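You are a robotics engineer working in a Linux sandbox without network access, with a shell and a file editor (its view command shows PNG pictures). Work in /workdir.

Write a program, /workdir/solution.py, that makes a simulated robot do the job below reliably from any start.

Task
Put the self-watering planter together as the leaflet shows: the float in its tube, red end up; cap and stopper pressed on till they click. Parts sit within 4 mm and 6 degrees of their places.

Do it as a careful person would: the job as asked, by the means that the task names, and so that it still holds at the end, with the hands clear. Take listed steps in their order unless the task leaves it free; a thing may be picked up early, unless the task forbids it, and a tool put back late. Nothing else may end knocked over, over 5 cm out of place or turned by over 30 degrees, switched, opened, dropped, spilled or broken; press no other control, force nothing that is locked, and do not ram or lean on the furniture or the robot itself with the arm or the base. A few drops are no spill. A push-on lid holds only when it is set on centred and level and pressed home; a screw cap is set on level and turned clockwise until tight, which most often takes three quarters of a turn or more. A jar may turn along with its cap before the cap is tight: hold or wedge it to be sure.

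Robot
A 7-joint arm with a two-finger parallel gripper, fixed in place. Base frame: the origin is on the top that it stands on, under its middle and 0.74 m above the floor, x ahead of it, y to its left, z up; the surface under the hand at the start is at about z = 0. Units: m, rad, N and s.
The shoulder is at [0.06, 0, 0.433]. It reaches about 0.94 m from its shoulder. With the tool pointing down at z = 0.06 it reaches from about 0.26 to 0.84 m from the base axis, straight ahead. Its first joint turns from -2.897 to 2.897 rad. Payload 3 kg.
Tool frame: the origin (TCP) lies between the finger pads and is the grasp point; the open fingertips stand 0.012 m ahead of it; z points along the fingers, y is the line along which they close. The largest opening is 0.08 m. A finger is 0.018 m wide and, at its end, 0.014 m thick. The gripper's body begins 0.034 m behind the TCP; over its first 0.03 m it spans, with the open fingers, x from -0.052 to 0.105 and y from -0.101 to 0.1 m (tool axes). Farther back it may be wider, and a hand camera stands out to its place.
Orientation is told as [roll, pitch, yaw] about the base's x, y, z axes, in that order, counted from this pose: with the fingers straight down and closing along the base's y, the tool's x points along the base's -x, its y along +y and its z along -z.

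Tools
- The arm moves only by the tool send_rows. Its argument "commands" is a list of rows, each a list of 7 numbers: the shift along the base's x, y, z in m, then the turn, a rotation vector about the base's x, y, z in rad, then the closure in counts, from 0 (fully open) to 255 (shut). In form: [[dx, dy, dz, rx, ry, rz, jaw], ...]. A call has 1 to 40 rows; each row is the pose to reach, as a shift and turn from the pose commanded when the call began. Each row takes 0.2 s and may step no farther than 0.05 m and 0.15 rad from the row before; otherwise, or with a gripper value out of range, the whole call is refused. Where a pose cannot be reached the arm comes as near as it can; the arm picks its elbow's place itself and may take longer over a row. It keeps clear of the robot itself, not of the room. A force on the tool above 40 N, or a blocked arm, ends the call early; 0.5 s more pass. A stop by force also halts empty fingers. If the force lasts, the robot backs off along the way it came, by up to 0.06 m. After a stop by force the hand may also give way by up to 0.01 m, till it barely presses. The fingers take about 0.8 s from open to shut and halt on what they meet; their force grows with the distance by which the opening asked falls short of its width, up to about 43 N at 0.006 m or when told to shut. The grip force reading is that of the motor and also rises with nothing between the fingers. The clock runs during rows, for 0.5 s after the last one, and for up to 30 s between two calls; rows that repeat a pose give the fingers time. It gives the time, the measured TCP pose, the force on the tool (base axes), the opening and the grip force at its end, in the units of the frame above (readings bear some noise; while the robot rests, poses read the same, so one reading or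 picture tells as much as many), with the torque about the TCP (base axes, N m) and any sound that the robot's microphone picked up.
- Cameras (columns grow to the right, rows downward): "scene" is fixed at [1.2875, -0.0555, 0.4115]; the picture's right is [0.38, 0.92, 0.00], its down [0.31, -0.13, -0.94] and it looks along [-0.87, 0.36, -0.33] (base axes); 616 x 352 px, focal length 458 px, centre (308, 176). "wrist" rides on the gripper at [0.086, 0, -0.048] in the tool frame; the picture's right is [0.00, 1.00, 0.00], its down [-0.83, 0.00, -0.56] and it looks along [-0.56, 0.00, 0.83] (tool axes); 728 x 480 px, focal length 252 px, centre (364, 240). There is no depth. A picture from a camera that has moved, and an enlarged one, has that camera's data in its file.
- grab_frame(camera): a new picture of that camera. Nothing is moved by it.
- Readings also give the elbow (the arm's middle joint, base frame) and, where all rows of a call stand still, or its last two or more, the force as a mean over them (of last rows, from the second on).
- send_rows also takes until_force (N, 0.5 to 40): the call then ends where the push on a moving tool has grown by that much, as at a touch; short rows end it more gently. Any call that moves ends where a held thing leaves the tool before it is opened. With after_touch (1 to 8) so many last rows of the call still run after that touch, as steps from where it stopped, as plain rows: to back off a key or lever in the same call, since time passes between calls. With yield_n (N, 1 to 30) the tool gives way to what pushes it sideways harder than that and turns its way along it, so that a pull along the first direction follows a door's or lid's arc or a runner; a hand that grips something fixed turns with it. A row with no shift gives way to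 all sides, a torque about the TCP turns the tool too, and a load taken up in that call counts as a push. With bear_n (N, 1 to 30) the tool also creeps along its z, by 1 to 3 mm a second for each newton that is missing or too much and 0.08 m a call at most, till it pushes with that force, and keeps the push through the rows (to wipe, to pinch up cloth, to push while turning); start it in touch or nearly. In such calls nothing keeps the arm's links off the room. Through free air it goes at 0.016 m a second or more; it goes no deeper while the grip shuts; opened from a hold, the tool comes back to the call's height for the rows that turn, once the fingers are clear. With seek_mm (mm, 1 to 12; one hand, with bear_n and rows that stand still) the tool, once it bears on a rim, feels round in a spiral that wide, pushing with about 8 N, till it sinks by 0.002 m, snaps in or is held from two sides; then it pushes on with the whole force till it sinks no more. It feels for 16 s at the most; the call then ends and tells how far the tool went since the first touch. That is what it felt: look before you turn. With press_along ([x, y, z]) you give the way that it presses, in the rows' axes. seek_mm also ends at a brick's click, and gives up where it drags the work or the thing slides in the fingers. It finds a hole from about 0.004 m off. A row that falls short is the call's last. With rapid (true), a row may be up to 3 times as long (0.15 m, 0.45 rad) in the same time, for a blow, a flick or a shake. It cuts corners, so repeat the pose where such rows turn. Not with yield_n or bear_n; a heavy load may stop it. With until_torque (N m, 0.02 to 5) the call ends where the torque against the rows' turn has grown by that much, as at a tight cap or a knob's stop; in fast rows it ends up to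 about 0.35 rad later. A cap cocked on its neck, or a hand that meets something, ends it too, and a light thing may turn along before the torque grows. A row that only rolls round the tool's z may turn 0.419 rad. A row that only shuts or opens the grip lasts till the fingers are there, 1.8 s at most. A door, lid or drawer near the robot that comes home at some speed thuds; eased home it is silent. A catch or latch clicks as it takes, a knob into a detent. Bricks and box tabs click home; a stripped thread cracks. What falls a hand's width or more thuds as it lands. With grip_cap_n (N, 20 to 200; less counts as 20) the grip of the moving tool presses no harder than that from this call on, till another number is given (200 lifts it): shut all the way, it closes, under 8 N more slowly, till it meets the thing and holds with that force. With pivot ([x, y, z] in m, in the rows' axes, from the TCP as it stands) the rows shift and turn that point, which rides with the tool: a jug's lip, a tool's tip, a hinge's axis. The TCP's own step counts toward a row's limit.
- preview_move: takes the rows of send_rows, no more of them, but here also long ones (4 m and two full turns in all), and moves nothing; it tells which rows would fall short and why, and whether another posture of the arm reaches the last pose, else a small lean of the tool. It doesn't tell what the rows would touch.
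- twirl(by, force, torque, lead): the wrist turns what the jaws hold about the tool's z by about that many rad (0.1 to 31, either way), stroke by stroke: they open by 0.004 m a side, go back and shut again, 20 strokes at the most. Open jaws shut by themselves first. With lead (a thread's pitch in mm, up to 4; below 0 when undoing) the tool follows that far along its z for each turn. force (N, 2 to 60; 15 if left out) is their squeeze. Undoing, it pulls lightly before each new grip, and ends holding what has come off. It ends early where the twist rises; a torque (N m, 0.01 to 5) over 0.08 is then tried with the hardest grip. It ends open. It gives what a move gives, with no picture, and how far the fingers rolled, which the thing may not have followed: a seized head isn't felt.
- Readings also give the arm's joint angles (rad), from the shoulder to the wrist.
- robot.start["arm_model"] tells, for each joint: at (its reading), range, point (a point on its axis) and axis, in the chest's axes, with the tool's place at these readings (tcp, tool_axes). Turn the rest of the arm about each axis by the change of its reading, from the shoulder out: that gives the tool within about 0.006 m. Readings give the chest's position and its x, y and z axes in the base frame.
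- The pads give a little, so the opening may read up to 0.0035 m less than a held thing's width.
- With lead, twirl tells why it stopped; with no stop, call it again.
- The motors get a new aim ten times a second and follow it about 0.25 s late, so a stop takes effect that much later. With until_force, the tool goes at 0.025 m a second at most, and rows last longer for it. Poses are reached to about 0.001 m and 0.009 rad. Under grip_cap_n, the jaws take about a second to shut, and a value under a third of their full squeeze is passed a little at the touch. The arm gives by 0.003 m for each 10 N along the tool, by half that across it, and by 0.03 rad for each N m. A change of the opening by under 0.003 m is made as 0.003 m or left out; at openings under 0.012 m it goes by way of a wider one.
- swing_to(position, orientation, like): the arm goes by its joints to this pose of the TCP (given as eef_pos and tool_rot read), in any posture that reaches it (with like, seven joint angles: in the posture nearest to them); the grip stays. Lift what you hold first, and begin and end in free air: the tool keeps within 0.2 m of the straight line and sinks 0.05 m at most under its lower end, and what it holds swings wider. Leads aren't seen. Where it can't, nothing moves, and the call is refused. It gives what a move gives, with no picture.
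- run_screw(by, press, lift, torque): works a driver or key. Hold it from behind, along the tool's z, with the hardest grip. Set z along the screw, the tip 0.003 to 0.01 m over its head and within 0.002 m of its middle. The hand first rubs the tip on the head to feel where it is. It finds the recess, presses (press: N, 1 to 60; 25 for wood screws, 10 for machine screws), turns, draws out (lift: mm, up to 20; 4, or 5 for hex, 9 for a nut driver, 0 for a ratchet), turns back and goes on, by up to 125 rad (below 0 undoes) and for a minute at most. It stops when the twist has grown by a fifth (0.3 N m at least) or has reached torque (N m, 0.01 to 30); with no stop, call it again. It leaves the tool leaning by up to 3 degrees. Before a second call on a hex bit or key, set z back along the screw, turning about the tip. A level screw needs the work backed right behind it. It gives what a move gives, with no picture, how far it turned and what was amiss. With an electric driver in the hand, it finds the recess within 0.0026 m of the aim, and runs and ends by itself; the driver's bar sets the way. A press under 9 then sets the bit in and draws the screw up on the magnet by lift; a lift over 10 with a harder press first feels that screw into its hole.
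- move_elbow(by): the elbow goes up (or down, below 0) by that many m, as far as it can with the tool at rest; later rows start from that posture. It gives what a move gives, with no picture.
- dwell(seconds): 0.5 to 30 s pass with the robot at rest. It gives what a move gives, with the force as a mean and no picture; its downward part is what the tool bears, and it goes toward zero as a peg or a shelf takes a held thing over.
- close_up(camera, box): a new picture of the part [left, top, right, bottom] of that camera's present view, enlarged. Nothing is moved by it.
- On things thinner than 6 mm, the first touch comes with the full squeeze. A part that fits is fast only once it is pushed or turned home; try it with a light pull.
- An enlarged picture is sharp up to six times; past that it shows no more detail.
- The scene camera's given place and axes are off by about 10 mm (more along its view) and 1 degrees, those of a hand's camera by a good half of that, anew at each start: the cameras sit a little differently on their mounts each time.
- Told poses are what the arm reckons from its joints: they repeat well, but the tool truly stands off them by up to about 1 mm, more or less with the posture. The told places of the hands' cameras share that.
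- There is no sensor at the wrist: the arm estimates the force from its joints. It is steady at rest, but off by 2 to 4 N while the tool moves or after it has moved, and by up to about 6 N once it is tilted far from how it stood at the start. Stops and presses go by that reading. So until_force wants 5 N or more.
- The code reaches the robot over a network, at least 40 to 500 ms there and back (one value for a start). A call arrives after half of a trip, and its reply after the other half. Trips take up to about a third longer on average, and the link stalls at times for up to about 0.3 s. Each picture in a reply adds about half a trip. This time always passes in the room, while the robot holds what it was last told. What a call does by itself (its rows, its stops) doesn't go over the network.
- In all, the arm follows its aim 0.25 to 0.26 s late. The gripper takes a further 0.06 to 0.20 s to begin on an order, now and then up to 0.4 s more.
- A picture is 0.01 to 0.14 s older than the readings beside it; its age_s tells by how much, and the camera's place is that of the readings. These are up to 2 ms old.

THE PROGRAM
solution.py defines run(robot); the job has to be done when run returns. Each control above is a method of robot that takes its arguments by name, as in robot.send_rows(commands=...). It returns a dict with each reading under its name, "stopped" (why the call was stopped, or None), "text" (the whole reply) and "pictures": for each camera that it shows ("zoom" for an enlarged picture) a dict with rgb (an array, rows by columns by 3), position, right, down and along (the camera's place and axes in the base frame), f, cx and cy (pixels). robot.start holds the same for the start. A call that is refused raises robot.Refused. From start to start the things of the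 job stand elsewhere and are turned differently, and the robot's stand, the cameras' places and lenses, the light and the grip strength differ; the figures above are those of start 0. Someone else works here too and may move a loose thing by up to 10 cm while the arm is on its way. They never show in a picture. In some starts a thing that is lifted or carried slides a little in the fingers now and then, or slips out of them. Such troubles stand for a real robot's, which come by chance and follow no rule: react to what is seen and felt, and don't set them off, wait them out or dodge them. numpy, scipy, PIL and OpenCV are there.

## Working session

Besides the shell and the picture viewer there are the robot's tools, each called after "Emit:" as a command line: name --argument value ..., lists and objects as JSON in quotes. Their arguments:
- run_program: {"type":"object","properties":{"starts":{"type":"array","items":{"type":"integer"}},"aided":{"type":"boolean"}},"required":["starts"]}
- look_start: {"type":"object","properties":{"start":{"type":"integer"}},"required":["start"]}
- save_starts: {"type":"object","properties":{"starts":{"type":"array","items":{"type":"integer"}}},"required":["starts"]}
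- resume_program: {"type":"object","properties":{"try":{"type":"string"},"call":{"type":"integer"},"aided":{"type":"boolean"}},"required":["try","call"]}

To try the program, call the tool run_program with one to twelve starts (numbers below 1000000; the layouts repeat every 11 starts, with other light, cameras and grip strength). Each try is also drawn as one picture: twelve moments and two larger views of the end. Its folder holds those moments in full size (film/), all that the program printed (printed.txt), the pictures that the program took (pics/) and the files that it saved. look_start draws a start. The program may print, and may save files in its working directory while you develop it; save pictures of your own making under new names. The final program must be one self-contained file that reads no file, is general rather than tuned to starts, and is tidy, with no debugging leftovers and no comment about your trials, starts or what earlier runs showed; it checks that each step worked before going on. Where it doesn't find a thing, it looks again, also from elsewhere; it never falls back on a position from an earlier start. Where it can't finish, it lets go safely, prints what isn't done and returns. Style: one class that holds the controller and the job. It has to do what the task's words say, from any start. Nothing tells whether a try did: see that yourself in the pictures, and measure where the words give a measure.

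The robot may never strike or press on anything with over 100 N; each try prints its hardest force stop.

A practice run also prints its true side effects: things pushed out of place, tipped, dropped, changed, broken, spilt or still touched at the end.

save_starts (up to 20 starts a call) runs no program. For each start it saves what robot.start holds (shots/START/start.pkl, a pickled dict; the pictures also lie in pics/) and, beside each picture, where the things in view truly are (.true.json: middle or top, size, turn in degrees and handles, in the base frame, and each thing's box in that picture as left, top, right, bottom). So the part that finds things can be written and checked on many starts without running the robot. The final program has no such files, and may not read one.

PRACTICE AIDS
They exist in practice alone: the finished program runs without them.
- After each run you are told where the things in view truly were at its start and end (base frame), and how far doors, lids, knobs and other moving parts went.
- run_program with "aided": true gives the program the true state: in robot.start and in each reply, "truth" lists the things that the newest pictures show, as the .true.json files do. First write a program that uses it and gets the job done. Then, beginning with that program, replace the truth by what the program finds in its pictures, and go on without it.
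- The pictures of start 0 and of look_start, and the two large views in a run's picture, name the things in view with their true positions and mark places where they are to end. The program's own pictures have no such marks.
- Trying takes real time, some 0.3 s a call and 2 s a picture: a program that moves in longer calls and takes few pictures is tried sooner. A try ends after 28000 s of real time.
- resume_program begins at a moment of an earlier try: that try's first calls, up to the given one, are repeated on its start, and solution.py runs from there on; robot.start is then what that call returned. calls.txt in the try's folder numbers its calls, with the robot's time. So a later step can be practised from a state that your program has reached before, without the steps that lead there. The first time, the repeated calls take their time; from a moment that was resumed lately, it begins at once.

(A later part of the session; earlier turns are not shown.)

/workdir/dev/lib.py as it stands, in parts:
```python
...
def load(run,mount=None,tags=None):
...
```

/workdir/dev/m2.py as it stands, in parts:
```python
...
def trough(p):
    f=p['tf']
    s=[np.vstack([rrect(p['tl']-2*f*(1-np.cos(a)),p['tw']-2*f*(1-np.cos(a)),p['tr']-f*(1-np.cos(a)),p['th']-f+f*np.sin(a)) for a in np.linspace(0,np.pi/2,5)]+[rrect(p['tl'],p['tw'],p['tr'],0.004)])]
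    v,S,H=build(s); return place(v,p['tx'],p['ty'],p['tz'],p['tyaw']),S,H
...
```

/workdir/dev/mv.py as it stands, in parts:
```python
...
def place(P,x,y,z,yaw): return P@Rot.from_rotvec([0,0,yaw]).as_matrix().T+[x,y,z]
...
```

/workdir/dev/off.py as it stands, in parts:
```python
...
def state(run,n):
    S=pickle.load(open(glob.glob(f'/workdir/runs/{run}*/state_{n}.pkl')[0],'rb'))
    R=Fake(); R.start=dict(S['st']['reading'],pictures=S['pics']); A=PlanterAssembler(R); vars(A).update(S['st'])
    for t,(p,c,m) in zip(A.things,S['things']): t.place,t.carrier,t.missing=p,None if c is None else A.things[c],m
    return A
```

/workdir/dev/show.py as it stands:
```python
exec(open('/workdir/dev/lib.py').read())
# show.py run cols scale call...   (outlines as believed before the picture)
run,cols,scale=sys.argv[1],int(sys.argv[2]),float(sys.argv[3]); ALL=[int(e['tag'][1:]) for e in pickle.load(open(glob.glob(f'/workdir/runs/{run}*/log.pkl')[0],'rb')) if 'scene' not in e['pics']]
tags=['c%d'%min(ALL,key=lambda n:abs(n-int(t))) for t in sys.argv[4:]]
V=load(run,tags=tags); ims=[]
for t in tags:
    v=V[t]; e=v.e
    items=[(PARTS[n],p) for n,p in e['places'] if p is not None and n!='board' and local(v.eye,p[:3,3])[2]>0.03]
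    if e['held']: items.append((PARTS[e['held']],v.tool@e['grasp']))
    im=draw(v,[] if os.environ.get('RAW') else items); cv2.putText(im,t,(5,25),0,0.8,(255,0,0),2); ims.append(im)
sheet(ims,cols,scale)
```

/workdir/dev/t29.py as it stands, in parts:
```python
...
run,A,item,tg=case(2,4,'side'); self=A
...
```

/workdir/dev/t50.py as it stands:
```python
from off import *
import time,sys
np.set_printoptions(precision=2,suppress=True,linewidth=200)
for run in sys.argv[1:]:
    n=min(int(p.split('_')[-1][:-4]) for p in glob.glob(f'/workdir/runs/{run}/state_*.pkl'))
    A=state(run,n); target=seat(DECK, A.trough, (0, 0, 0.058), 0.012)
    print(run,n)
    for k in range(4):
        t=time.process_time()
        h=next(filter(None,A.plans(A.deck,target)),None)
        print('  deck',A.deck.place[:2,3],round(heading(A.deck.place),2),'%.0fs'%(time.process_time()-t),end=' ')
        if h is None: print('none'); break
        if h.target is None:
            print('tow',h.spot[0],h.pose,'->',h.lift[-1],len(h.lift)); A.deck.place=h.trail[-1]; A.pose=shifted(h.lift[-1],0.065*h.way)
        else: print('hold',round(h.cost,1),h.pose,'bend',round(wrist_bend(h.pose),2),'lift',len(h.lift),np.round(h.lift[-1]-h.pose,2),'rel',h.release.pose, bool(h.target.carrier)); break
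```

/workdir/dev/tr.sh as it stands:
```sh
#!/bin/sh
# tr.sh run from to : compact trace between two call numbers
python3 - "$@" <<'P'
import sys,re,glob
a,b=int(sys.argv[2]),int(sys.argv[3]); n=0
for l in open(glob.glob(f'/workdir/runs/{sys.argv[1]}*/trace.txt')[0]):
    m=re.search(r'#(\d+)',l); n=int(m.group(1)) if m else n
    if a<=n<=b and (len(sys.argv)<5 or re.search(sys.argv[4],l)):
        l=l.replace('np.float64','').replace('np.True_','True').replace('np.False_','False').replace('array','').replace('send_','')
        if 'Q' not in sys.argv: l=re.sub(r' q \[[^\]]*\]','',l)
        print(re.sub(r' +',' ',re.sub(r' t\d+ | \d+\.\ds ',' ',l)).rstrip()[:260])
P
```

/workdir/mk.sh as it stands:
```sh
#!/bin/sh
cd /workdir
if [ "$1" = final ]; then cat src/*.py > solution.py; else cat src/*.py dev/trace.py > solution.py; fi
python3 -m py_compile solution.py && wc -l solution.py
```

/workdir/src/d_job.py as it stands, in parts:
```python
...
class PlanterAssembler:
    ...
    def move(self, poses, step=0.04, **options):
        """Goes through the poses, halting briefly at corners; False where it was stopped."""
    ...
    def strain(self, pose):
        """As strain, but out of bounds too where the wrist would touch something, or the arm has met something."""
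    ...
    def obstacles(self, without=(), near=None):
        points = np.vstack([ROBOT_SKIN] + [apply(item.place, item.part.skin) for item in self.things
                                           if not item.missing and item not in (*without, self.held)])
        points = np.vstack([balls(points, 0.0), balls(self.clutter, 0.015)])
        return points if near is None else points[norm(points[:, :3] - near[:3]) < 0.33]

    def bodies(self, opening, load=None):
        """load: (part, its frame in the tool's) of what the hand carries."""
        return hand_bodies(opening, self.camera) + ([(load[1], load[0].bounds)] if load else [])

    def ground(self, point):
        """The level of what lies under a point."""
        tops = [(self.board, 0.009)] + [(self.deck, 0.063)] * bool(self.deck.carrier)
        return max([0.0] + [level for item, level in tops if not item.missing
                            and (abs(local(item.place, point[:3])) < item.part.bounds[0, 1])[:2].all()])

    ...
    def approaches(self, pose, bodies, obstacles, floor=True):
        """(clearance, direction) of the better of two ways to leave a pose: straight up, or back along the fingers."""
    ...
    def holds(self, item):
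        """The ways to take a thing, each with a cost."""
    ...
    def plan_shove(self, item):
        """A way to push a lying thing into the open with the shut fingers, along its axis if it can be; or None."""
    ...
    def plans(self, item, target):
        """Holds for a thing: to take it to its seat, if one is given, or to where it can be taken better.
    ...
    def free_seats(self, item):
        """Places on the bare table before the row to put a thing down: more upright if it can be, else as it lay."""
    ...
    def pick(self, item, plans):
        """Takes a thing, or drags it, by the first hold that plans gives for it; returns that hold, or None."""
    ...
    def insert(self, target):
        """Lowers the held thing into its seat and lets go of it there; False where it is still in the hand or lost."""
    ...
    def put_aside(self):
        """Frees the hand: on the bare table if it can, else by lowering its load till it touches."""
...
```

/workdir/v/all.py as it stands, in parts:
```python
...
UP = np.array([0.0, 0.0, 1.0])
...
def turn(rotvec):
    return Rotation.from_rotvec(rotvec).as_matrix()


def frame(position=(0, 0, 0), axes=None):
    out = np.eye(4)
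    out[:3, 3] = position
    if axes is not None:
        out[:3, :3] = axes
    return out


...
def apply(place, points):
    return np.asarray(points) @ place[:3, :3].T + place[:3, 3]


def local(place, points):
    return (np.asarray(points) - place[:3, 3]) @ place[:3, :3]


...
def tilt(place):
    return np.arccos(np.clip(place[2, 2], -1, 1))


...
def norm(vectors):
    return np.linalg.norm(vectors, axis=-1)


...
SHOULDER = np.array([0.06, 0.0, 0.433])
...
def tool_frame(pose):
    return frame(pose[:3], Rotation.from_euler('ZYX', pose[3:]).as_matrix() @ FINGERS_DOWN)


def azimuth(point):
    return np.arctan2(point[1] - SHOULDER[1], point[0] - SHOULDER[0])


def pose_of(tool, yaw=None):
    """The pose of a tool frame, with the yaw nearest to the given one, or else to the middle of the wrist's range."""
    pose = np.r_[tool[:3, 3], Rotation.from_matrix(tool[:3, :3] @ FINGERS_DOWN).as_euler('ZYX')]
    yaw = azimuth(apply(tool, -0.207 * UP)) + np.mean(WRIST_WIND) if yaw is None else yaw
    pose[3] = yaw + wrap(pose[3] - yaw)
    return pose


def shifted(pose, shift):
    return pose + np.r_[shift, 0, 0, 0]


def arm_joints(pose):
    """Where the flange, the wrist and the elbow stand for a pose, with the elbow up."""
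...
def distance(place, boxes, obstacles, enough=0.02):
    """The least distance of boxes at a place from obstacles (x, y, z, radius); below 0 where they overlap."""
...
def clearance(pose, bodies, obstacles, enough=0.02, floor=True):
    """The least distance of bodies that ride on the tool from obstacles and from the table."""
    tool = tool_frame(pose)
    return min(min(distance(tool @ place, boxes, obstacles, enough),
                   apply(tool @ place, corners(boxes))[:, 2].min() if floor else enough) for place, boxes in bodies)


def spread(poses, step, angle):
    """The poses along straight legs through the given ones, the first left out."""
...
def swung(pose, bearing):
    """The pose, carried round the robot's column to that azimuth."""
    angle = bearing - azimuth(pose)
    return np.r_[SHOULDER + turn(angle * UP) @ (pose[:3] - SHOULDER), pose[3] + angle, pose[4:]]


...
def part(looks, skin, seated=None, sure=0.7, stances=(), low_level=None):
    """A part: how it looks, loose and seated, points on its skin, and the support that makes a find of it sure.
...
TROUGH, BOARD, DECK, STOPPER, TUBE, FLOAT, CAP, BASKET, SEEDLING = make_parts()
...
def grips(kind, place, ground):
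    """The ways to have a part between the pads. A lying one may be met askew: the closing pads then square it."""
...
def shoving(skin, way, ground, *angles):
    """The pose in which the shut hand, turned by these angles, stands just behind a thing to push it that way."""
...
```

```bash
cd /workdir; dev/tr.sh 055_start232 210 430 "^(STEP|plan |lower|find |pick|inspect|sight_load|DROP)|left the|gap 0.0[23]" | cut -c1-150 | head -70
```

```text
inspect #210 (True, 'basket@[0.256 0.267 0.052] err[-0.5 0. 0.5] tilt0.0/0', ([0.4, 0.5, 0. ]))
STEP #210 seedling
plan #211 ('seedling', (([0.674, 0.315, 0.069, 0.779, 0. , 0. ]), (0.054), ([0., 0., 1.]), (14.41)))
 #218 [0.674 0.315 0.07 ] [0.78 0.01 0. ] gap 0.0333 G37 F [1.0, 0.8, -0.7]
 #219 [0.673 0.315 0.11 ] [0.78 0. 0. ] gap 0.0333 G37 F [0.7, 1.0, 0.0]
pick #219 (True, 'seedling', '')
DROP seedling 1
 #221 [0.577 0.301 0.11 ] [ 0.79 -0. 0. ] gap 0.0224 G0 F [0.8, 0.7, 0.0]
find #238 (True, 'seedling@[0.656 0.313 0.056] err[-0.5 0. 0.2] dyaw0.1 tilt0.0/0')
plan #239 ('seedling', (([0.656, 0.313, 0.069, 2.48 , 0. , 0. ]), (0.054), ([0., 0., 1.]), (10.95)))
 #246 [0.655 0.313 0.07 ] [ 2.46 -0.01 0. ] gap 0.0333 G37 F [1.0, 0.6, 0.2]
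 #247 [0.655 0.313 0.11 ] [2.46 0. 0. ] gap 0.0333 G37 F [1.9, 0.8, -0.7]
pick #247 (True, 'seedling', '')
 #249 [0.369 0.204 0.175] [1.87 0. 0. ] gap 0.0221 G0 F [1.7, 0.5, 0.0] row 33: the held thing left the tool
find #266 (True, 'seedling@[0.388 0.194 0.047] err[-0.6 0.4 0.2] dyaw-0.4 tilt0.0/0')
plan #267 ('seedling', (([0.388, 0.194, 0.06 , 1.563, 0. , 0. ]), (0.054), ([0., 0., 1.]), (10.84)))
 #274 [0.388 0.194 0.06 ] [1.56 0. 0. ] gap 0.0333 G37 F [2.3, 1.3, 0.1]
 #275 [0.388 0.194 0.101] [ 1.56 -0. 0. ] gap 0.0333 G37 F [0.9, 0.6, -0.3]
pick #275 (True, 'seedling', '')
DROP seedling 6
 #277 [0.367 0.27 0.16 ] [ 0.8 0. -0. ] gap 0.0224 G0 F [0.7, -0.2, -0.7]
find #300 (True, 'seedling@[0.325 0.192 0.018] err[-0.5 0.5 -2.4] dyaw0.7 tilt84.4/84')
plan #300 ('seedling', None)
plan #300 ('seedling', None)
plan #300 ('seedling', None)
plan #300 ('seedling', None)
plan #300 ('seedling', None)
pick #300 (False, 'seedling', '')
plan #304 ('seedling', (([0.735, 0.315, 0.067, 3.129, 0.66 , 0. ]), (0.055), ([-0.613, 0.007, 0.79 ]), (10.17)))
 #312 [0.736 0.316 0.068] [ 3.14 0.66 -0. ] gap 0.0343 G36 F [0.6, 1.2, 0.9]
 #313 [0.735 0.316 0.106] [ 3.14 0.66 -0. ] gap 0.0229 G0 F [-0.5, 1.3, 1.0] row 4: the held thing left the tool
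pick #314 (True, 'seedling', '')
find #327 (True, 'seedling@[0.684 0.347 0.027] err[-1.4 0.9 -2.3] dyaw4.2 tilt85.7/84')
plan #328 ('seedling', (([ 0.702, 0.351, 0.028, 0.217, -0.495, -0. ]), (0.053), ([0., 0., 1.]), (4.57)))
 #335 [0.707 0.35 0.028] [ 0.15 -0.5 -0. ] gap 0.0351 G36 F [1.0, 1.6, 1.3]
 #336 [0.706 0.352 0.069] [ 0.15 -0.5 -0. ] gap 0.0351 G37 F [0.2, 0.9, 1.0]
pick #336 (True, 'seedling', 'aside')
 #338 [0.513 0.091 0.064] [0.14 1. 0. ] gap 0.0351 G37 F [-0.5, -1.1, -1.7]
sight_load #339 ('seedling@[0.511 0.089 0.085] err[-0.5 -1.2 -0.6] dyaw-0.2 tilt1.9/5', (0.57))
 #341 [0.511 0.092 0.061] [ 0.6 1.03 -0.02] gap 0.0351 G37 F [-0.9, -0.6, -2.3]
sight_load #342 ('seedling@[0.511 0.09 0.083] err[-0. -0.7 -0.4] dyaw-0.3 tilt0.2/6', (0.6))
 #343 [0.51 0.092 0.039] [ 0.61 1.03 -0.02] gap 0.0351 G37 F [0.2, -0.4, -1.6] 15
 #344 [0.51 0.092 0.03 ] [ 0.6 1.04 -0.03] gap 0.0351 G36 F [-0.4, -1.0, -1.9] 6
lower #344 (True, 'seedling', ([-0.6, -0.2, 4.9]), 4, ([ 0.61, 1.04, -0.02]))
find #356 (True, 'seedling@[0.504 0.092 0.046] err[-0.9 0. -0.8] dyaw0.0 tilt0.6/0')
plan #357 ('seedling', (([ 0.504, 0.094, 0.057, 1.443, 0.653, -0.01 ]), (0.055), ([0.068, 0.604, 0.794]), (8.52)))
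 #364 [0.504 0.093 0.057] [ 1.44 0.65 -0.01] gap 0.0346 G37 F [-0.6, 0.4, -1.2]
 #365 [0.503 0.093 0.097] [ 1.45 0.65 -0.01] gap 0.0346 G37 F [-0.2, 1.1, -1.8]
pick #365 (True, 'seedling', '')
 #367 [0.367 0.271 0.158] [ 2.38 0.66 -0. ] gap 0.0346 G37 F [-0.1, 0.6, 0.3]
sight_load #368 ('seedling@[0.367 0.269 0.148] err[-0.9 -1.1 0.5] dyaw-0.0 tilt0.3/1', (0.7))
 #369 [0.368 0.271 0.135] [2.38 0.66 0.01] gap 0.0346 G37 F [0.4, 0.7, -0.6] 15
 #370 [0.368 0.272 0.094] [ 2.37 0.66 -0. ] gap 0.0346 G37 F [0.5, 0.6, -0.2] 6
lower #370 (True, 'seedling', ([-0. , 0.4, 4.6]), 4, ([ 2.37, 0.66, -0. ]))
inspect #373 (True, 'seedling@[0.369 0.27 0.08 ] err[-0. -0.8 0.8] dyaw-0.4 tilt0.0/0', ([ 0.8, 0.5, -0. ]))
 #378 [0.369 0.27 0.093] [-3.12 0. 0. ] gap 0.0333 G37 F [0.5, 0.2, 0.0]
 #379 [0.369 0.27 0.093] [-2.33 -0. 0. ] gap 0.0333 G37 F [2.1, 0.5, -0.1] 10
inspect #382 (True, 'seedling@[0.369 0.271 0.08 ] err[1. 0.8 0.7] dyaw-0.5 tilt0.0/0', ([ 0.8, 1.2, -0. ]))
STEP #382 seedling
plan #382 ('seedling', None)
plan #382 ('seedling', None)
plan #382 ('seedling', None)
plan #382 ('seedling', None)
plan #382 ('seedling', None)
pick #382 (False, 'seedling', '')
plan #385 ('seedling', None)
plan #385 ('seedling', None)
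plan #385 ('seedling', None)
plan #385 ('seedling', None)
plan #385 ('seedling', None)
```

```bash
cd /workdir; cat > dev/slips.py <<'E'
import glob,re,sys,collections
C=collections.Counter()
for f in sorted(glob.glob('/workdir/runs/0*/trace.txt')):
    run=f.split('/')[-2]
    if not(int(sys.argv[1])<=int(run[:3])<=int(sys.argv[2])): continue
    cur=None; lean=None; n=0
    for l in open(f):
        m=re.match(r"plan #\d+ \S+ \('(\w+)', \(array\(\[([^\]]*)\]",l)
        if m: kind=m.group(1); lean=float(m.group(2).split(',')[4]); key=kind+('_top' if kind=='seedling' and abs(lean)<0.05 else '')
        if re.match(r"pick #\d+ \S+ \(True",l) and 'drag' not in l: C[key,'n']+=1; n+=1
        if 'left the' in l: C[key,'lost']+=1; print(run,key,'pick',n,re.sub(r' q \[[^\]]*\]| F \[[^\]]*\]','',l.strip())[:100])
for k in sorted({k for k,_ in C}): print(k,C[k,'n'],C[k,'lost'])
E
python3 dev/slips.py 20 55; cat dev/off.py
```

```text
027_start8 tube pick 3 #156 t291 send_ [0.219 0.551 0.18 ] [ 2.1 -0.  -0. ] gap 0.0   row 4: the held thing left the tool
029_start6 float pick 8 #340 t584 send_ [0.532 0.083 0.217] [-0.38 -0.17  0.  ] gap 0.0  thud row 15: the held thing left th
029_start6 float pick 9 #365 t636 send_ [0.577 0.011 0.226] [-0.96  0.87 -0.01] gap 0.0  thud row 11: the held thing left th
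029_start6 float pick 13 #843 t1978 send_ [0.531 0.085 0.093] [0.4  0.02 0.01] gap 0.0   row 6: the held thing left the tool
033_start26 basket pick 7 #149 t329 send_ [0.657 0.306 0.185] [ 0.7  -0.12 -0.  ] gap 0.0027  thud row 9: the held thing left 
033_start32 seedling pick 9 #178 t428 send_ [0.812 0.317 0.2  ] [ 3.13  0.8  -0.01] gap 0.0   row 9: the held thing left the too
044_start74 deck pick 1 #81 t160 send_ [-0.182  0.333  0.121] [0.77 0.68 0.  ] gap 0.0   row 5: the held thing left the tool
045_start208 seedling_top pick 8 #167 t470 send_ [0.775 0.165 0.108] [ 0.79 -0.   -0.  ] gap 0.0   row 9: the held thing left the too
046_start216 tube pick 2 #91 t220 send_ [0.545 0.235 0.15 ] [ 0.26 -0.   -0.  ] gap 0.0   row 5: the held thing left the tool
046_start221 stopper pick 2 #59 t137 send_ [0.511 0.102 0.073] [ 2.24 -0.12 -0.01] gap 0.0   row 21: the held thing left the too
046_start221 basket pick 10 #251 t598 send_ [0.606 0.315 0.1  ] [ 0.53 -0.12  0.  ] gap 0.0387   row 5: the held thing left the 
047_start226 tube pick 2 #92 t221 send_ [0.543 0.231 0.16 ] [ 2.22 -0.   -0.  ] gap 0.0   row 6: the held thing left the tool
047_start226 seedling pick 10 #221 t590 send_ [0.735 0.214 0.108] [-3.14  0.67 -0.  ] gap 0.0109   row 5: the held thing left the 
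047_start229 stopper pick 2 #87 t176 send_ [0.605 0.149 0.074] [ 1.11 -0.42  0.  ] gap 0.0   row 18: the held thing left the too
048_start226 seedling pick 1 #221 t588 send_ [0.735 0.215 0.108] [-3.14  0.66 -0.  ] gap 0.0105   row 5: the held thing left the 
055_start231 seedling_top pick 11 #259 t639 send_ [0.501 0.189 0.175] [ 0.73 -0.   -0.  ] gap 0.0221 G0   row 26: the held thing left 
055_start232 seedling_top pick 11 #249 t637 send_ [0.369 0.204 0.175] [1.87 0.   0.  ] gap 0.0221 G0   row 33: the held thing left the
055_start232 seedling pick 12 #313 t768 send_ [0.735 0.316 0.106] [ 3.14  0.66 -0.  ] gap 0.0229 G0   row 4: the held thing left t
055_start233 deck pick 0 #40 t83 send_ [0.121 0.292 0.056] [0.6  0.32 0.  ] gap 0.0 G24   row 5: the held thing left the tool
055_start233 seedling pick 13 #323 t837 send_ [0.499 0.073 0.096] [ 2.56  0.8  -0.01] gap 0.0229 G0   row 11: the held thing left 
055_start235 stopper pick 2 #77 t171 send_ [0.834 0.143 0.064] [ 0.13 -0.32  0.  ] gap 0.0 G28   row 5: the held thing left the 
basket 133 2
cap 62 0
deck 76 2
float 71 3
seedling 98 5
seedling_top 54 3
stopper 93 3
tube 82 3
import sys; sys.path.insert(0,'/workdir/dev')
from lib import *
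class Fake:
    class Refused(Exception): pass
    def preview_move(s,**k): return {}
def state(run,n):
    S=pickle.load(open(glob.glob(f'/workdir/runs/{run}*/state_{n}.pkl')[0],'rb'))
    R=Fake(); R.start=dict(S['st']['reading'],pictures=S['pics']); A=PlanterAssembler(R); vars(A).update(S['st'])
    for t,(p,c,m) in zip(A.things,S['things']): t.place,t.carrier,t.missing=p,None if c is None else A.things[c],m
    return A
```

```bash
cd /workdir; dev/tr.sh 049_start226 209 240 "gap 0.03|sight_load|lower|refresh" | cut -c1-150; echo; python3 - <<'E'
import glob,pickle,numpy as np,sys
sys.path.insert(0,'/workdir/dev')
from lib import *
# slide of the load in the fingers, from the truth: before closing vs over the seat
for d in sorted(glob.glob('/workdir/runs/04[5-9]*')+glob.glob('/workdir/runs/055*')):
    L=pickle.load(open(d+'/log.pkl','rb')); out=[]
    import re
    txt=open(d+'/trace.txt').read()
    picks=[(int(m.group(1)),np.array(m.group(2).split(),float)) for m in re.finditer(r"between_fingers #(\d+).*True.*\n   #\d+ t\d+ send_ \[([^\]]*)\]",txt)]
    N={'seedling':'seedling plug','basket':'net basket','tube':'gauge tube','float':'gauge float','cap':'gauge cap','stopper':'filler stopper','deck':'planter deck'}
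    for n,p in picks:
        e0=next(e for e in L if e['tag']=='c%d'%n); e1=next((e for e in L if int(e['tag'][1:])>n),None)
        if not e1 or not e1['held']: continue
        r=[]
        for e in (e0,e1):
            T=tool_frame(np.r_[e['pos'],e['rot'][::-1]]); c=[t for t in e['truth'] if t['name']==N[e1['held']]]
            if not c: break
            r.append(min((local(T,t['centre']) for t in c),key=norm))
        if len(r)==2:
            s=(r[1]-r[0])*1e3; s=np.hypot(s[0],s[2])
            if s>2.2: out.append('%s %.0f'%(e1['held'],s))
    print(d[-12:],len(picks),out)
E
```

```text
refresh #214 (True, 'seedling@[0.736 0.313 0.056] err[-0.7 2.6 0.2] dyaw0.3 tilt0.0/0')
 #218 [0.734 0.312 0.067] [-3.13 0.66 0.01] gap 0.0339 F [0.6, -0.3, 0.4]
 #219 [0.734 0.313 0.107] [-3.14 0.66 -0. ] gap 0.0339 F [0.6, -0.6, -0.4]
 #221 [0.25 0.312 0.202] [2.95 0.66 0. ] gap 0.0339 F [0.6, -1.4, -0.9]
 #222 [0.252 0.312 0.158] [2.95 0.66 0. ] gap 0.0339 F [2.0, -1.1, 0.5]
sight_load #223 ('seedling@[0.254 0.313 0.145] err[ 0. 1.3 -1.8] dyaw0.5 tilt1.1/1', (0.57))
 #224 [0.25 0.312 0.138] [ 2.93 0.65 -0.01] gap 0.0339 F [-0.1, -0.4, 1.6] 15
 #225 [0.251 0.312 0.09 ] [2.94 0.64 0. ] gap 0.0339 F [0.9, -1.0, 0.1] 6 row 22: touch
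lower #225 (True, 'seedling', ([ 0.5, 0.6, -1.6]), 0, ([2.94, 0.64, 0. ]))

045_start200 9 []
045_start201 10 []
045_start202 9 []
045_start203 9 []
045_start204 9 []
045_start205 3 []
045_start206 9 []
045_start207 9 []
045_start208 11 []
045_start209 8 []
045_start210 6 ['tube 22']
046_start211 9 []
046_start212 9 []
046_start213 9 []
046_start214 9 []
046_start215 9 []
046_start216 2 []
046_start217 9 []
046_start218 9 ['stopper 5']
046_start219 9 []
046_start220 9 []
046_start221 11 []
047_start216 9 ['basket 6']
047_start221 9 ['deck 3', 'basket 5']
047_start222 9 []
047_start223 9 []
047_start224 9 ['cap 3']
047_start225 9 []
047_start226 10 []
047_start227 9 []
047_start228 9 []
047_start229 22 ['stopper 3', 'seedling 2']
048_start226 3 []
049_start226 1 []
055_start230 12 ['seedling 3', 'seedling 2']
055_start231 14 ['basket 4']
055_start232 15 []
055_start233 15 ['seedling 5']
055_start234 12 []
055_start235 13 []
```

```bash
cd /workdir; echo "{}" > dev/drops.txt; echo /workdir/runs/055_start232/state_210.pkl > dev/resume.txt; cat > dev/exp.py <<'E'
item=[t for t in A.things if t.part is SEEDLING and not t.carrier][0]
g=A.grip; mode=[0]; A.grip=lambda o:g(0 if mode[0] and 0<o<0.03 else o)
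res=[]
for k in range(24):
    mode[0]=k%2; item.takes=0
    h=A.pick(item,lambda it:A.plans(it,None))
    if not h: print('no pick'); break
    if A.held and tilt(item.place)<0.3:
        p=A.pose.copy(); q=swung(p,-0.3 if k else 0.0); q[2]=0.175; m=q.copy(); m[2]=p[2]
        A.move([m,q,m,p],0.02)
    res.append((mode[0],round(h.pose[4],2),bool(A.held)))
    A.put_aside()
    if mode[0]==0 or res[-1][2]: item.missing=not res[-1][2]
print(res)
E
./mk.sh
```

```text
2200 solution.py
```

Emit:
resume_program --try "055_start232" --call 210 --aided true

```text
start 232: the program ran to its end; ended at 1501 s after 495 calls; force stops 0; side effects: none; picture: runs/056_start232/film.png
truly, at the start (base frame, m): planter trough middle [0.312, 0.268, 0.035], turned 1.0 degrees; planter deck middle [0.007, 0.296, 0.012], turned 24.0 degrees; gauge tube middle [0.545, 0.235, 0.061], turned 0.0 degrees; gauge float middle [0.605, 0.235, 0.053], turned 0.0 degrees; net basket middle [0.535, 0.315, 0.032], turned 0.0 degrees; seedling plug middle [0.675, 0.315, 0.056], turned 0.0 degrees; net basket middle [0.607, 0.315, 0.032], turned 0.0 degrees; seedling plug middle [0.738, 0.315, 0.056], turned 0.0 degrees; filler stopper middle [0.735, 0.235, 0.021], turned 0.0 degrees; gauge cap middle [0.67, 0.235, 0.016], turned 0.0 degrees; yellow t-shirt middle [0.426, 0.508, 0.032], its own corners (two of the hem, then the upper outer ends) [[0.43, 0.429, 0.001], [0.422, 0.501, 0.001], [0.524, 0.557, 0.001], [0.349, 0.453, 0.001]], the middle of its top edge [0.448, 0.592, 0.005], 20% lying open; seedling board middle [0.635, 0.28, 0.018], turned 0.0 degrees; planter leaflet middle [0.023, 0.537, 0.133], turned 4.0 degrees
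truly, at the end (base frame, m): planter trough middle [0.312, 0.268, 0.035], turned 1.0 degrees; planter deck middle [0.312, 0.268, 0.07], turned 2.0 degrees; gauge tube middle [0.421, 0.271, 0.062], turned 2.0 degrees; gauge float middle [0.422, 0.271, 0.058], turned 2.0 degrees; net basket middle [0.368, 0.27, 0.051], turned 1.0 degrees; seedling plug middle [0.512, 0.089, 0.047], turned 82.0 degrees; net basket middle [0.256, 0.267, 0.051], turned 10.0 degrees; seedling plug middle [0.738, 0.315, 0.056], turned 0.0 degrees; filler stopper middle [0.312, 0.268, 0.084], turned 113.0 degrees; gauge cap middle [0.421, 0.271, 0.111], turned 2.0 degrees; seedling board middle [0.635, 0.28, 0.018], turned 0.0 degrees
[(0, np.float64(0.0), True), (1, np.float64(0.8), True), (0, np.float64(0.8), True), (1, np.float64(0.8), False), (0, np.float64(-0.33), True), (1, np.float64(0.8), True), (0, np.float64(0.8), True), (1, np.float64(0.8), True), (0, np.float64(0.8), True), (1, np.float64(0.8), True), (0, np.float64(0.8), True), (1, np.float64(0.8), True), (0, np.float64(0.8), True), (1, np.float64(0.8), True), (0, np.float64(0.8), True), (1, np.float64(0.8), False), (0, np.float64(-0.47), True), (1, np.float64(0.8), True), (0, np.float64(0.8), True), (1, np.float64(0.8), True), (0, np.float64(0.8), False), (1, np.float64(-0.47), True), (0, np.float64(0.8), True), (1, np.float64(0.8), True)]
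```

```bash
cd /workdir; rm dev/exp.py; python3 dev/show.py 055_start231 2 0.8 268 356 >/dev/null; cd dev; cat > /tmp/t.py <<'E'
from off import *
import time
for run,n in (('055_start231',353),('055_start232',382)):
    A=state(run,n); it=[t for t in A.things if t.part is SEEDLING and not t.carrier][0]
    print(run,it.missing,it.place.round(3)[:3], local(A.trough.place,apply(it.place,[[0,0,0],[0,0,.053],[0,0.033,.094],[0,-0.033,.094]])).round(3))
    G=list(grips(it.part,it.place,0)); H=A.holds(it); print(len(G),len(H))
    obs=A.obstacles([],it.place[:3,3])
    rs=sorted(((A.approaches(g.pose,A.bodies(g.span+0.009),obs)[0],A.strain(g.pose),g.pose.round(2)) for g in G),key=lambda e:-e[0])
    for r in rs[:6]: print(r)
    for h in sorted(H,key=lambda h:h.cost)[:5]: print('hold',h.pose.round(2),h.cost)
    print([ (s.offset[:2,3].round(2),round(tilt(s.rest),1)) for s in A.free_seats(it)])
    t=time.time(); print(A.plan_shove(it) is not None,time.time()-t)
E
PYTHONPATH=. python3 /tmp/t.py
```

```text
Traceback (most recent call last):
  File "/tmp/t.py", line 1, in <module>
    from off import *
  File "/workdir/dev/off.py", line 2, in <module>
    from lib import *
  File "/workdir/dev/lib.py", line 3, in <module>
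    exec(compile(src,'/workdir/v/all.py','exec'),globals()); open('/workdir/v/all.py','w').write(src)
    ~~~~^^^^^^^^^^^^^^^^^^^^^^^^^^^^^^^^^^^^^^^^^^^^^^^^^^^
  File "/workdir/v/all.py", line 12, in <module>
    import cv2
ModuleNotFoundError: No module named 'cv2'
```

View /workdir/v/a.png

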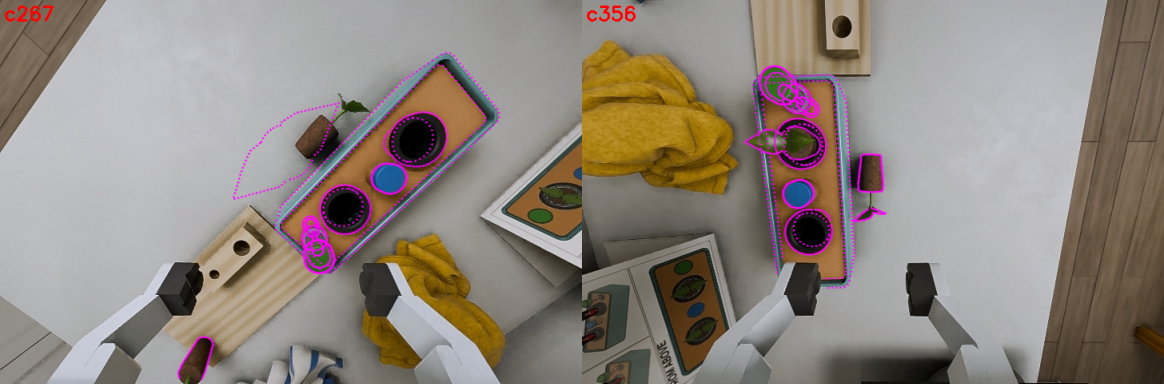

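```bash
cd /workdir/dev; cp /tmp/t.py t50.py; python3 t50.py
```

```text
055_start231 False [[ 0.065  0.088 -0.994  0.489]
 [-0.69   0.723  0.018  0.2  ]
 [ 0.72   0.685  0.108  0.014]] [[ 0.043 -0.083  0.014]
 [-0.009 -0.081  0.019]
 [-0.046 -0.055  0.047]
 [-0.053 -0.103  0.001]]
744 0
(np.float64(-0.004493343016809384), 0, array([ 0.47,  0.2 ,  0.03, -0.31,  0.42,  0.33]))
(np.float64(-0.004493343016809398), 0, array([ 0.47,  0.2 ,  0.03,  2.83, -0.42, -0.33]))
(np.float64(-0.004493684697770298), 0, array([ 0.47,  0.2 ,  0.03,  2.86, -0.52, -0.34]))
(np.float64(-0.0044936846977703115), 0, array([ 0.47,  0.2 ,  0.03, -0.28,  0.52,  0.34]))
(np.float64(-0.005109922025857465), 0, array([ 0.47,  0.2 ,  0.03, -0.35,  0.33,  0.32]))
(np.float64(-0.005109922025857562), 0, array([ 0.47,  0.2 ,  0.03,  2.79, -0.33, -0.32]))
[(array([0.52, 0.09]), np.float64(0.0)), (array([0.59, 0.09]), np.float64(0.0)), (array([0.52, 0.09]), np.float64(1.5)), (array([0.59, 0.09]), np.float64(1.5))]
False 15.896507740020752
055_start232 False [[ 0.024 -0.18  -0.983  0.372]
 [ 0.419  0.895 -0.154  0.198]
 [ 0.908 -0.408  0.098  0.013]] [[ 0.059 -0.07   0.013]
 [ 0.007 -0.077  0.018]
 [-0.039 -0.053  0.009]
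 [-0.028 -0.112  0.036]]
764 0
(np.float64(-0.006406755664323485), 0, array([ 0.34,  0.19,  0.03,  0.38, -0.45,  0.33]))
(np.float64(-0.006406755664323506), 0, array([ 0.34,  0.19,  0.03,  3.52,  0.45, -0.33]))
(np.float64(-0.006585024326559122), 0, array([ 0.34,  0.19,  0.03,  0.34, -0.54,  0.35]))
(np.float64(-0.006585024326559177), 0, array([ 0.34,  0.19,  0.03,  3.48,  0.54, -0.35]))
(np.float64(-0.0068750426233974565), 0, array([ 0.35,  0.19,  0.03,  3.  , -0.41, -0.33]))
(np.float64(-0.00687504262339747), 0, array([ 0.35,  0.19,  0.03, -0.14,  0.41,  0.33]))
[(array([0.51, 0.09]), np.float64(0.0)), (array([0.59, 0.09]), np.float64(0.0)), (array([0.51, 0.09]), np.float64(1.5)), (array([0.59, 0.09]), np.float64(1.5))]
False 18.97596836090088
```

```bash
cd /workdir/dev; cat > t51.py <<'E'
from off import *
import time
for run,n in (('055_start231',353),('055_start232',382)):
    A=state(run,n); item=[t for t in A.things if t.part is SEEDLING and not t.carrier][0]; self=A
    skin, bodies = apply(item.place, item.part.skin), self.bodies(0)
    everything, others = (self.obstacles(without, item.place[:3, 3]) for without in ([], [item]))
    floor = self.ground(skin.mean(0))
    walls = others[others[:, 2] > floor + 0.005]
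    around, tight = cKDTree(walls[:, :2]), min(distance(item.place, item.part.bounds, walls), 0) - 0.004
    print('tight',tight)
    for angle in np.arctan2(item.place[1, 2], item.place[0, 2]) + np.arange(12) * np.pi / 6:
        way, best = turn(angle * UP)[:, 0], (0, 0)
        for reach in np.arange(0.01, 0.13, 0.01):
            if distance(frame(reach * way) @ item.place, item.part.bounds, walls) < tight:
                break
            room = np.quantile(around.query((skin + reach * way)[:, :2])[0], 0.8)
            far = max(0, norm((skin.mean(0) + reach * way - SHOULDER)[:2]) - 0.62)
            best = max(best, (0.3 + min(room, 0.09) - 0.1 * reach - far, reach))
        opts=[]
        for angles in itertools.product(np.arange(24) * np.pi / 12, (0, 0.3, -0.3, 0.6), (0, 0.3, -0.3)) if best[1]>0.015 else ():
            pose = pose_of(tool_frame(shoving(skin, way, floor, *angles)))
            path = spread([pose, shifted(pose, best[1] * way)], 0.02, 1)
            opts.append((round(self.approaches(pose, bodies, everything)[0],4),round(min(clearance(step, bodies, others, 0.012) for step in path),4),round(self.strain(pose),2),pose.round(2).tolist()))
        print(way.round(2),np.round(best,3),max(opts,key=lambda o:min(o[:2]),default=None))
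E
python3 t51.py | sed 's/np.float64//g'
```

```text
tight -0.010044634152299583
[-1.    0.02  0.  ] [0.343 0.01 ] None
[-0.88 -0.48  0.  ] [0.38 0.1 ] ((-0.0071), (-0.0043), 0, [0.51, 0.24, 0.02, 1.57, -0.3, 0.0])
[-0.52 -0.86  0.  ] [0.384 0.06 ] ((-0.008), (-0.0076), 0, [0.48, 0.26, 0.02, -1.05, 0.6, 0.3])
[-0.02 -1.    0.  ] [0.385 0.05 ] ((-0.0081), (-0.008), 0, [0.45, 0.26, 0.02, 0.79, -0.3, 0.3])
[ 0.48 -0.88  0.  ] [0.384 0.06 ] ((-0.0095), (-0.0066), 0, [0.4, 0.27, 0.02, -1.05, 0.6, 0.3])
[ 0.86 -0.52  0.  ] [0.38 0.1 ] ((-0.0069), (-0.0062), 0, [0.37, 0.24, 0.02, -1.05, 0.6, 0.3])
[ 1.   -0.02  0.  ] [0.344 0.01 ] None
[0.88 0.48 0.  ] [0.339 0.01 ] None
[0.52 0.86 0.  ] [0 0] None
[0.02 1.   0.  ] [0 0] None
[-0.48  0.88  0.  ] [0 0] None
[-0.86  0.52  0.  ] [0.338 0.01 ] None
tight -0.004
[-0.99 -0.15  0.  ] [0.341 0.08 ] ((-0.0024), (-0.0016), 0, [0.4, 0.2, 0.02, 1.57, -0.3, 0.0])
[-0.78 -0.63  0.  ] [0.381 0.09 ] ((-0.0086), (-0.008), 0, [0.39, 0.24, 0.02, -1.05, 0.6, 0.3])
[-0.36 -0.93  0.  ] [0.384 0.06 ] ((-0.0092), (-0.0075), 0, [0.35, 0.26, 0.02, -1.05, 0.6, 0.3])
[ 0.15 -0.99  0.  ] [0.384 0.06 ] ((-0.01), (-0.0098), 0, [0.32, 0.26, 0.02, 0.52, -0.3, 0.3])
[ 0.63 -0.78  0.  ] [0.383 0.07 ] ((-0.0099), (-0.0091), 0, [0.27, 0.26, 0.02, 1.57, -0.3, 0.0])
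[ 0.93 -0.36  0.  ] [0.369 0.12 ] ((-0.0074), (-0.0055), (0.96), [0.24, 0.22, 0.02, -1.57, 0.6, 0.0])
[0.99 0.15 0.  ] [0.336 0.01 ] None
[0.78 0.63 0.  ] [0.331 0.01 ] None
[0.36 0.93 0.  ] [0.328 0.01 ] None
[-0.15  0.99  0.  ] [0.327 0.01 ] None
[-0.63  0.78  0.  ] [0.329 0.01 ] None
[-0.93  0.36  0.  ] [0.333 0.01 ] None
```

```bash
cd /workdir/dev; ls ../runs/055_start233/*.pkl ../runs/055_start230/*.pkl | xargs -n1 basename | tr '\n' ' '; cat > t52.py <<'E'
from off import *
A=state('055_start233',105); it=A.stopper
print(it.missing,it.place[:3,3])
G=list(grips(it.part,it.place,0)); H=A.holds(it); print(len(G),len(H))
obs=A.obstacles([],it.place[:3,3])
rs=sorted(((round(A.strain(g.pose),2),round(A.approaches(g.pose,A.bodies(g.span+0.009),obs)[0],4),g.pose.round(2).tolist()) for g in G))
for r in rs[:8]: print(r)
for lean in (0.6,0.8,0.9,1.0,1.1,-0.5,-0.6):
    p=np.array([0.911,0.156,0.02,azimuth([0.911,0.156])+np.pi*(lean>0),lean,0]); print(lean,A.strain(p),norm(arm_joints(p)[1]-SHOULDER),clearance(p,A.bodies(0.04),obs[:0]))
E
python3 t52.py | sed 's/np.float64//g'; cd ..; dev/tr.sh 055_start230 335 506 "^(STEP|plan|lower|find |pick|inspect|DROP|locate|drag)|left the" | cut -c1-130 | uniq -c| head -40; dev/tr.sh 055_start233 283 660 "^(STEP|plan|lower|find |pick|inspect|DROP|locate|drag)|left the" | cut -c1-130 | uniq -c| head -60
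```

```text
log.pkl state_141.pkl state_158.pkl state_175.pkl state_200.pkl state_217.pkl state_235.pkl state_31.pkl state_427.pkl state_48.pkl log.pkl state_105.pkl state_122.pkl state_139.pkl state_165.pkl state_182.pkl state_200.pkl state_31.pkl state_606.pkl state_75.pkl False [0.912 0.156 0.024]
864 0
((1.45), (-0.0327), [0.91, 0.16, 0.02, 0.58, -0.84, -0.0])
((1.45), (-0.0229), [0.91, 0.16, 0.02, 0.58, -0.74, -0.0])
((1.45), (-0.0129), [0.91, 0.16, 0.02, 0.44, -0.64, -0.0])
((1.45), (0.002), [0.91, 0.16, 0.02, 3.59, 0.64, 0.0])
((1.45), (0.002), [0.91, 0.16, 0.02, 3.72, 0.74, 0.0])
((1.45), (0.002), [0.91, 0.16, 0.02, 3.72, 0.84, 0.0])
((1.49), (-0.0129), [0.91, 0.16, 0.02, 0.58, -0.64, -0.0])
((1.49), (0.002), [0.91, 0.16, 0.02, 3.72, 0.64, 0.0])
0.6 3.4074909382359406 0.7360045106647408 0.005014190360528543
0.8 3.382061617660094 0.7346313273536451 0.005183314669738308
0.9 3.450465917868275 0.7383251595648869 0.005212902425381942
1.0 3.571365729759629 0.74485374940702 -0.001364963042488513
1.1 3.7422098328820788 0.7540793309756323 -0.00772935686195626
-0.5 3.5007718171846096 0.741041678127969 0.004716738111440143
-0.6 3.4074909382359406 0.7360045106647408 -0.005650176443202646
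      1 locate 3 2 0.9 [0.531 0.092 0.047] 0
      1 find #339 (True, 'seedling@[0.531 0.092 0.047] err[-0.1 0.9 0.3] dyaw-0.1 tilt0.0/0')
      1 plan #340 ('seedling', (([0.529, 0.092, 0.056, 3.106, 0.8 , 0. ]), (0.055), ([-0.717, 0.026, 0.697]), (8.3)))
      1 pick #348 (True, 'seedling', '')
      1 DROP seedling 2
      1 locate 3 1 0.15 [0.531 0.287 0.081] 93
      1 locate 3 1 0.16 [0.511 0.277 0.081] 93
      1 locate 3 4 0.63 [0.302 0.41 0.02 ] 83
      1 find #395 (True, 'seedling@[0.302 0.41 0.02 ] err[-0.3 0.7 0.2] dyaw-10.0 tilt83.3/84')
      5 plan #395 ('seedling', None)
      1 pick #395 (False, 'seedling', '')
      1 plan #400 ('seedling', (([0.836, 0.316, 0.067, 3.138, 0.66 , 0. ]), (0.055), ([-0.613, 0.002, 0.79 ]), (10.05)))
      1 pick #409 (True, 'seedling', '')
      1 lower #415 (True, 'seedling', ([-0.7, -0.6, 4.5]), 4, ([3.46, 0.7 , 0. ]))
      1 inspect #418 (True, 'seedling@[0.485 0.261 0.08 ] err[-0.4 1.9 1. ] dyaw0.1 tilt0.0/0', ([-0.4, -0.3, -0.2]))
      1 inspect #427 (True, 'seedling@[0.485 0.26 0.079] err[0.9 0.7 0.4] dyaw1.0 tilt0.0/0', ([-0.1, -1.5, -0.8]))
      1 STEP #427 seedling
      5 plan #427 ('seedling', None)
      1 pick #427 (False, 'seedling', '')
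      5 plan #430 ('seedling', None)
      1 pick #430 (False, 'seedling', '')
      1 plan_shove #430 None
      1 pick #430 (False, 'seedling', '')
      1 inspect #433 (True, 'seedling@[0.485 0.26 0.079] err[0.9 1.2 0.4] dyaw-0.2 tilt0.0/0', ([-0.1, -1. , -0.8]))
      1 locate 3 5 0.13 [0.445 0.284 0.081] 93
      1 locate 3 1 0.08 [0.562 0.276 0.018] 93
      1 locate 3 2 0.3 [0.198 0.478 0.052] 48
      1 locate 3 2 0.25 [0.267 0.454 0.031] 66
      1 locate 3 1 0.0 [0.374 0.27 0.08 ] 0
      1 find #501 (False, 'seedling@[0.374 0.27 0.08 ] err[-110.2 10.8 1.2] dyaw0.4 tilt0.0/0')
      1 inspect #501 (True, 'seedling@[0.374 0.27 0.08 ] err[-110.2 10.8 1.2] dyaw0.4 tilt0.0/0', ([0., 0., 0.]))
      1 find #283 (True, 'seedling@[0.525 0.095 0.019] err[-0.5 0.8 -0.7] dyaw-4.7 tilt84.0/84')
      1 plan #284 ('seedling', (([ 0.527, 0.101, 0.023, -1.613, -0.366, 0. ]), (0.06), ([0., 0., 1.]), (4.25)))
      1 pick #292 (True, 'seedling', 'aside')
      1 lower #300 (True, 'seedling', ([ 0.1, -0.7, -1. ]), 0, ([-1.5 , 1.04, 0.01]))
      1 locate 3 2 0.74 [0.516 0.088 0.048] 1
      1 find #312 (True, 'seedling@[0.516 0.088 0.048] err[0. 0.3 0.8] dyaw-0.1 tilt0.7/0')
      1 plan #313 ('seedling', (([ 0.515, 0.09 , 0.056, 2.201, 0.802, -0.019]), (0.055), ([-0.439, 0.57 , 0.695]), (4.06)))
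      1 pick #321 (True, 'seedling', '')
      1  #323 [0.499 0.073 0.096] [ 2.56 0.8 -0.01] gap 0.0229 G0 F [0.7, -1.7, 0.1] row 11: the held thing left the tool
      1 locate 3 6 0.72 [ 0.555 -0.006 0.02 ] 84
      1 find #340 (True, 'seedling@[ 0.555 -0.006 0.02 ] err[-0.4 0.7 -0.1] dyaw3.7 tilt83.8/84')
      1 plan #341 ('seedling', (([ 0.56 , -0.011, 0.023, -0.752, 0.462, -0. ]), (0.055), ([0., 0., 1.]), (9.62)))
      1 pick #350 (True, 'seedling', '')
      1 lower #375 (True, 'seedling', ([-0.4, 0.2, 4.6]), 4, ([ 1.12, -1.01, 0. ]))
      1 inspect #378 (True, 'seedling@[0.477 0.294 0.081] err[-0.1 -0.5 2.2] dyaw-70.7 tilt0.0/0', ([-1.1, -1.1, 1.9]))
      1 locate 3 2 0.05 [0.476 0.288 0.081] 0
      1 locate 3 4 0.7 [0.463 0.151 0.021] 83
      1 find #415 (True, 'seedling@[0.463 0.151 0.021] err[-0.9 1.3 1. ] dyaw-2.4 tilt83.0/84')
      1 inspect #415 (False, 'seedling@[0.463 0.151 0.021] err[-0.9 1.3 1. ] dyaw-2.4 tilt83.0/84', ([ 39.3, -151.2, -16.8]))
      1 plan #435 ('seedling', (([ 0.457, 0.151, 0.026, 2.82 , 0.233, -0.306]), (0.046), ([0., 0., 1.]), (16.39)))
      1 locate 3 5 0.68 [0.463 0.151 0.021] 83
      1 find #458 (True, 'seedling@[0.463 0.151 0.021] err[-1. 1.2 1. ] dyaw-2.6 tilt83.0/84')
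      1 plan #471 ('seedling', (([ 0.455, 0.151, 0.027, 2.751, 0.423, -0.328]), (0.046), ([0., 0., 1.]), (15.3)))
      1 pick #478 (True, 'seedling', '')
      1 lower #553 (True, 'seedling', ([ 0.3, -0.3, 0.9]), 0, ([ 1.12, -1. , 0. ]))
      1 inspect #556 (True, 'seedling@[0.478 0.294 0.081] err[-0.5 -0.9 1.9] dyaw-73.6 tilt0.0/0', ([ 0.4, -1.2, 1.5]))
      1 locate 3 2 0.64 [0.618 0.447 0.021] 84
      1 find #581 (True, 'seedling@[0.618 0.447 0.021] err[-0.1 -0.2 1.2] dyaw-4.5 tilt84.4/84')
      1 inspect #581 (False, 'seedling@[0.618 0.447 0.021] err[-0.1 -0.2 1.2] dyaw-4.5 tilt84.4/84', ([156.3, 198.8, -15.6]))
      5 plan #584 ('seedling', None)
      1 pick #584 (False, 'seedling', '')
      1 plan #588 ('seedling', (([0.835, 0.316, 0.067, 3.135, 0.66 , 0. ]), (0.055), ([-0.613, 0.004, 0.79 ]), (6.24)))
      1 pick #597 (True, 'seedling', '')
      1 lower #603 (True, 'seedling', ([ 0.3, 0.1, -1.4]), 0, ([3.1 , 0.67, 0. ]))
      1 inspect #606 (True, 'seedling@[0.478 0.295 0.079] err[-0.7 2. 0.2] dyaw0.3 tilt0.0/0', ([ 0.4, -0.2, -0.1]))
      1 STEP #606 seedling
      5 plan #609 ('seedling', None)
      1 pick #609 (False, 'seedling', '')
      5 plan #612 ('seedling', None)
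      1 pick #612 (False, 'seedling', '')
      1 plan_shove #612 None
      1 pick #612 (False, 'seedling', '')
      1 inspect #615 (True, 'seedling@[0.479 0.294 0.079] err[-0.2 0.7 0.2] dyaw-0.3 tilt0.0/0', ([ 1.1, -1.4, -0.2]))
      1 locate 3 1 0.12 [0.365 0.265 0.071] 83
      1 locate 1 2 0.28 [0.267 0.583 0.018] 93
      1 find #655 (False, 'seedling@[0.365 0.302 0.079] err[-113.8 8.8 0.4] dyaw-0.2 tilt0.0/0')
      1 inspect #655 (True, 'seedling@[0.365 0.302 0.079] err[-113.8 8.8 0.4] dyaw-0.2 tilt0.0/0', ([0., 0., 0.]))
```

```bash
cd /workdir; dev/tr.sh 055_start233 350 392 "." | grep -v "off \[" | grep -v preview | cut -c1-140 | head -60;  python3 dev/show.py 055_start233 3 0.6 378 386 389 556 562 612
```

```text
 #350 [ 0.56 -0.012 0.063] [-0.75 0.46 -0.01] gap 0.0345 G31 F [2.2, 0.1, 1.2]
pick #350 (True, 'seedling', '')
low_way #350 [[0.56, -0.01, 0.06, -0.75], [0.51, 0.16, 0.06, -0.75]]
 #352 [0.484 0.267 0.184] [ 0.55 -0.72 0. ] gap 0.0345 G31 F [3.8, -0.8, -0.3]
 #353 [0.476 0.292 0.154] [ 0.86 -0.99 0. ] gap 0.0345 G31 F [3.5, 0.7, 2.1]
sight_load #354 ('seedling@[0.479 0.295 0.148] err[-0.4 -0.3 0.7] dyaw3.2 tilt1.3/1', (0.79))
sight_planter #354 (False, 'deck@[0.422 0.298 0.07 ] err[-0.4 0.1 0.1] dyaw-0.2 tilt0.0/0')
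 #356 [0.415 0.29 0.253] [ 0.79 -0. 0. ] gap 0.0345 G31 F [1.8, -0.3, 0.1]
 #359 [0.377 0.296 0.336] [0. 0. 0.] gap 0.0345 G30 F [3.4, -0.9, 0.3]
find_planter #360 (True, 'trough@[0.421 0.297 0.035] err[-1.6 0.3 0. ] dyaw-0.0 tilt0.0/0')
low_way #360 [[0.38, 0.3, 0.34, 0.0], [0.48, 0.29, 0.34, 0.86]]
 #362 [0.477 0.292 0.162] [ 0.85 -1. 0.01] gap 0.0345 G31 F [3.4, -0.2, 1.7]
low_way #362 []
low_way #370 []
 #372 [0.476 0.291 0.153] [ 1.13 -1.02 -0. ] gap 0.0345 G31 F [4.0, -0.8, 2.5]
sight_load #373 ('seedling@[0.478 0.295 0.147] err[-0.1 0.2 1.1] dyaw3.7 tilt0.7/1', (0.78))
sight_planter #373 (False, 'deck@[0.422 0.298 0.07 ] err[-0.4 0.1 0.1] dyaw-0.2 tilt0.0/0')
 #374 [0.477 0.291 0.132] [ 1.12 -1.01 0. ] gap 0.0345 G31 F [3.8, 0.0, 2.3] 15
 #375 [0.476 0.291 0.09 ] [ 1.12 -1.01 0. ] gap 0.0345 G32 F [4.2, -1.3, 2.9] 6
lower #375 (True, 'seedling', ([-0.4, 0.2, 4.6]), 4, ([ 1.12, -1.01, 0. ]))
 #376 [0.476 0.291 0.09 ] [ 1.12 -1.01 0. ] gap 0.0444 G0 F [4.1, -1.3, 2.9]
 #377 [0.452 0.241 0.124] [ 1.12 -1.01 0. ] gap 0.0444 G0 F [3.7, -0.2, 0.4]
insert #377 (True, 'seedling')
inspect #378 (True, 'seedling@[0.477 0.294 0.081] err[-0.1 -0.5 2.2] dyaw-70.7 tilt0.0/0', ([-1.1, -1.1, 1.9]))
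 #380 [0.452 0.241 0.124] [ 1.12 -1.01 0. ] gap 0.0545 G0 F [3.7, -0.2, 0.3]
 #381 [0.477 0.293 0.149] [0.34 0. 0. ] gap 0.0545 G0 F [1.0, -0.5, 1.8]
 #382 [0.477 0.294 0.095] [ 0.33 0. -0. ] gap 0.0545 G0 F [1.8, -1.2, 1.8] 7
 #383 [0.477 0.294 0.095] [ 0.33 0. -0. ] gap 0.0331 G31 F [1.9, -1.5, 1.8]
 #384 [0.476 0.293 0.095] [ 0.73 0. -0. ] gap 0.0331 G31 F [0.5, -1.7, 2.6] 10
 #385 [0.476 0.293 0.095] [ 0.74 0. -0. ] gap 0.0432 G0 F [1.0, -1.3, 1.6]
 #386 [0.476 0.293 0.159] [ 0.74 0. -0. ] gap 0.0432 G0 F [1.9, -1.8, -0.8]
twist #386 (True, 'seedling@[0.477 0.294 0.081] err[-0.1 -0.5 2.2] dyaw-48.4 tilt0.0/0')
 #389 [ 0.569 -0. 0.26 ] [ 0.12 -0. 0. ] gap 0.0432 G0 F [0.8, 0.3, 1.4] thud
 #390 swing [0.48 0. 0.333] [-0. 0. 0.] gap 0.0432 G0 F [0.8, -0.6, 2.7]
 #392 [0.521 0.337 0.217] [ 0.78 0.4 -0. ] gap 0.0432 G0 F [0.9, -1.4, 1.2]
```

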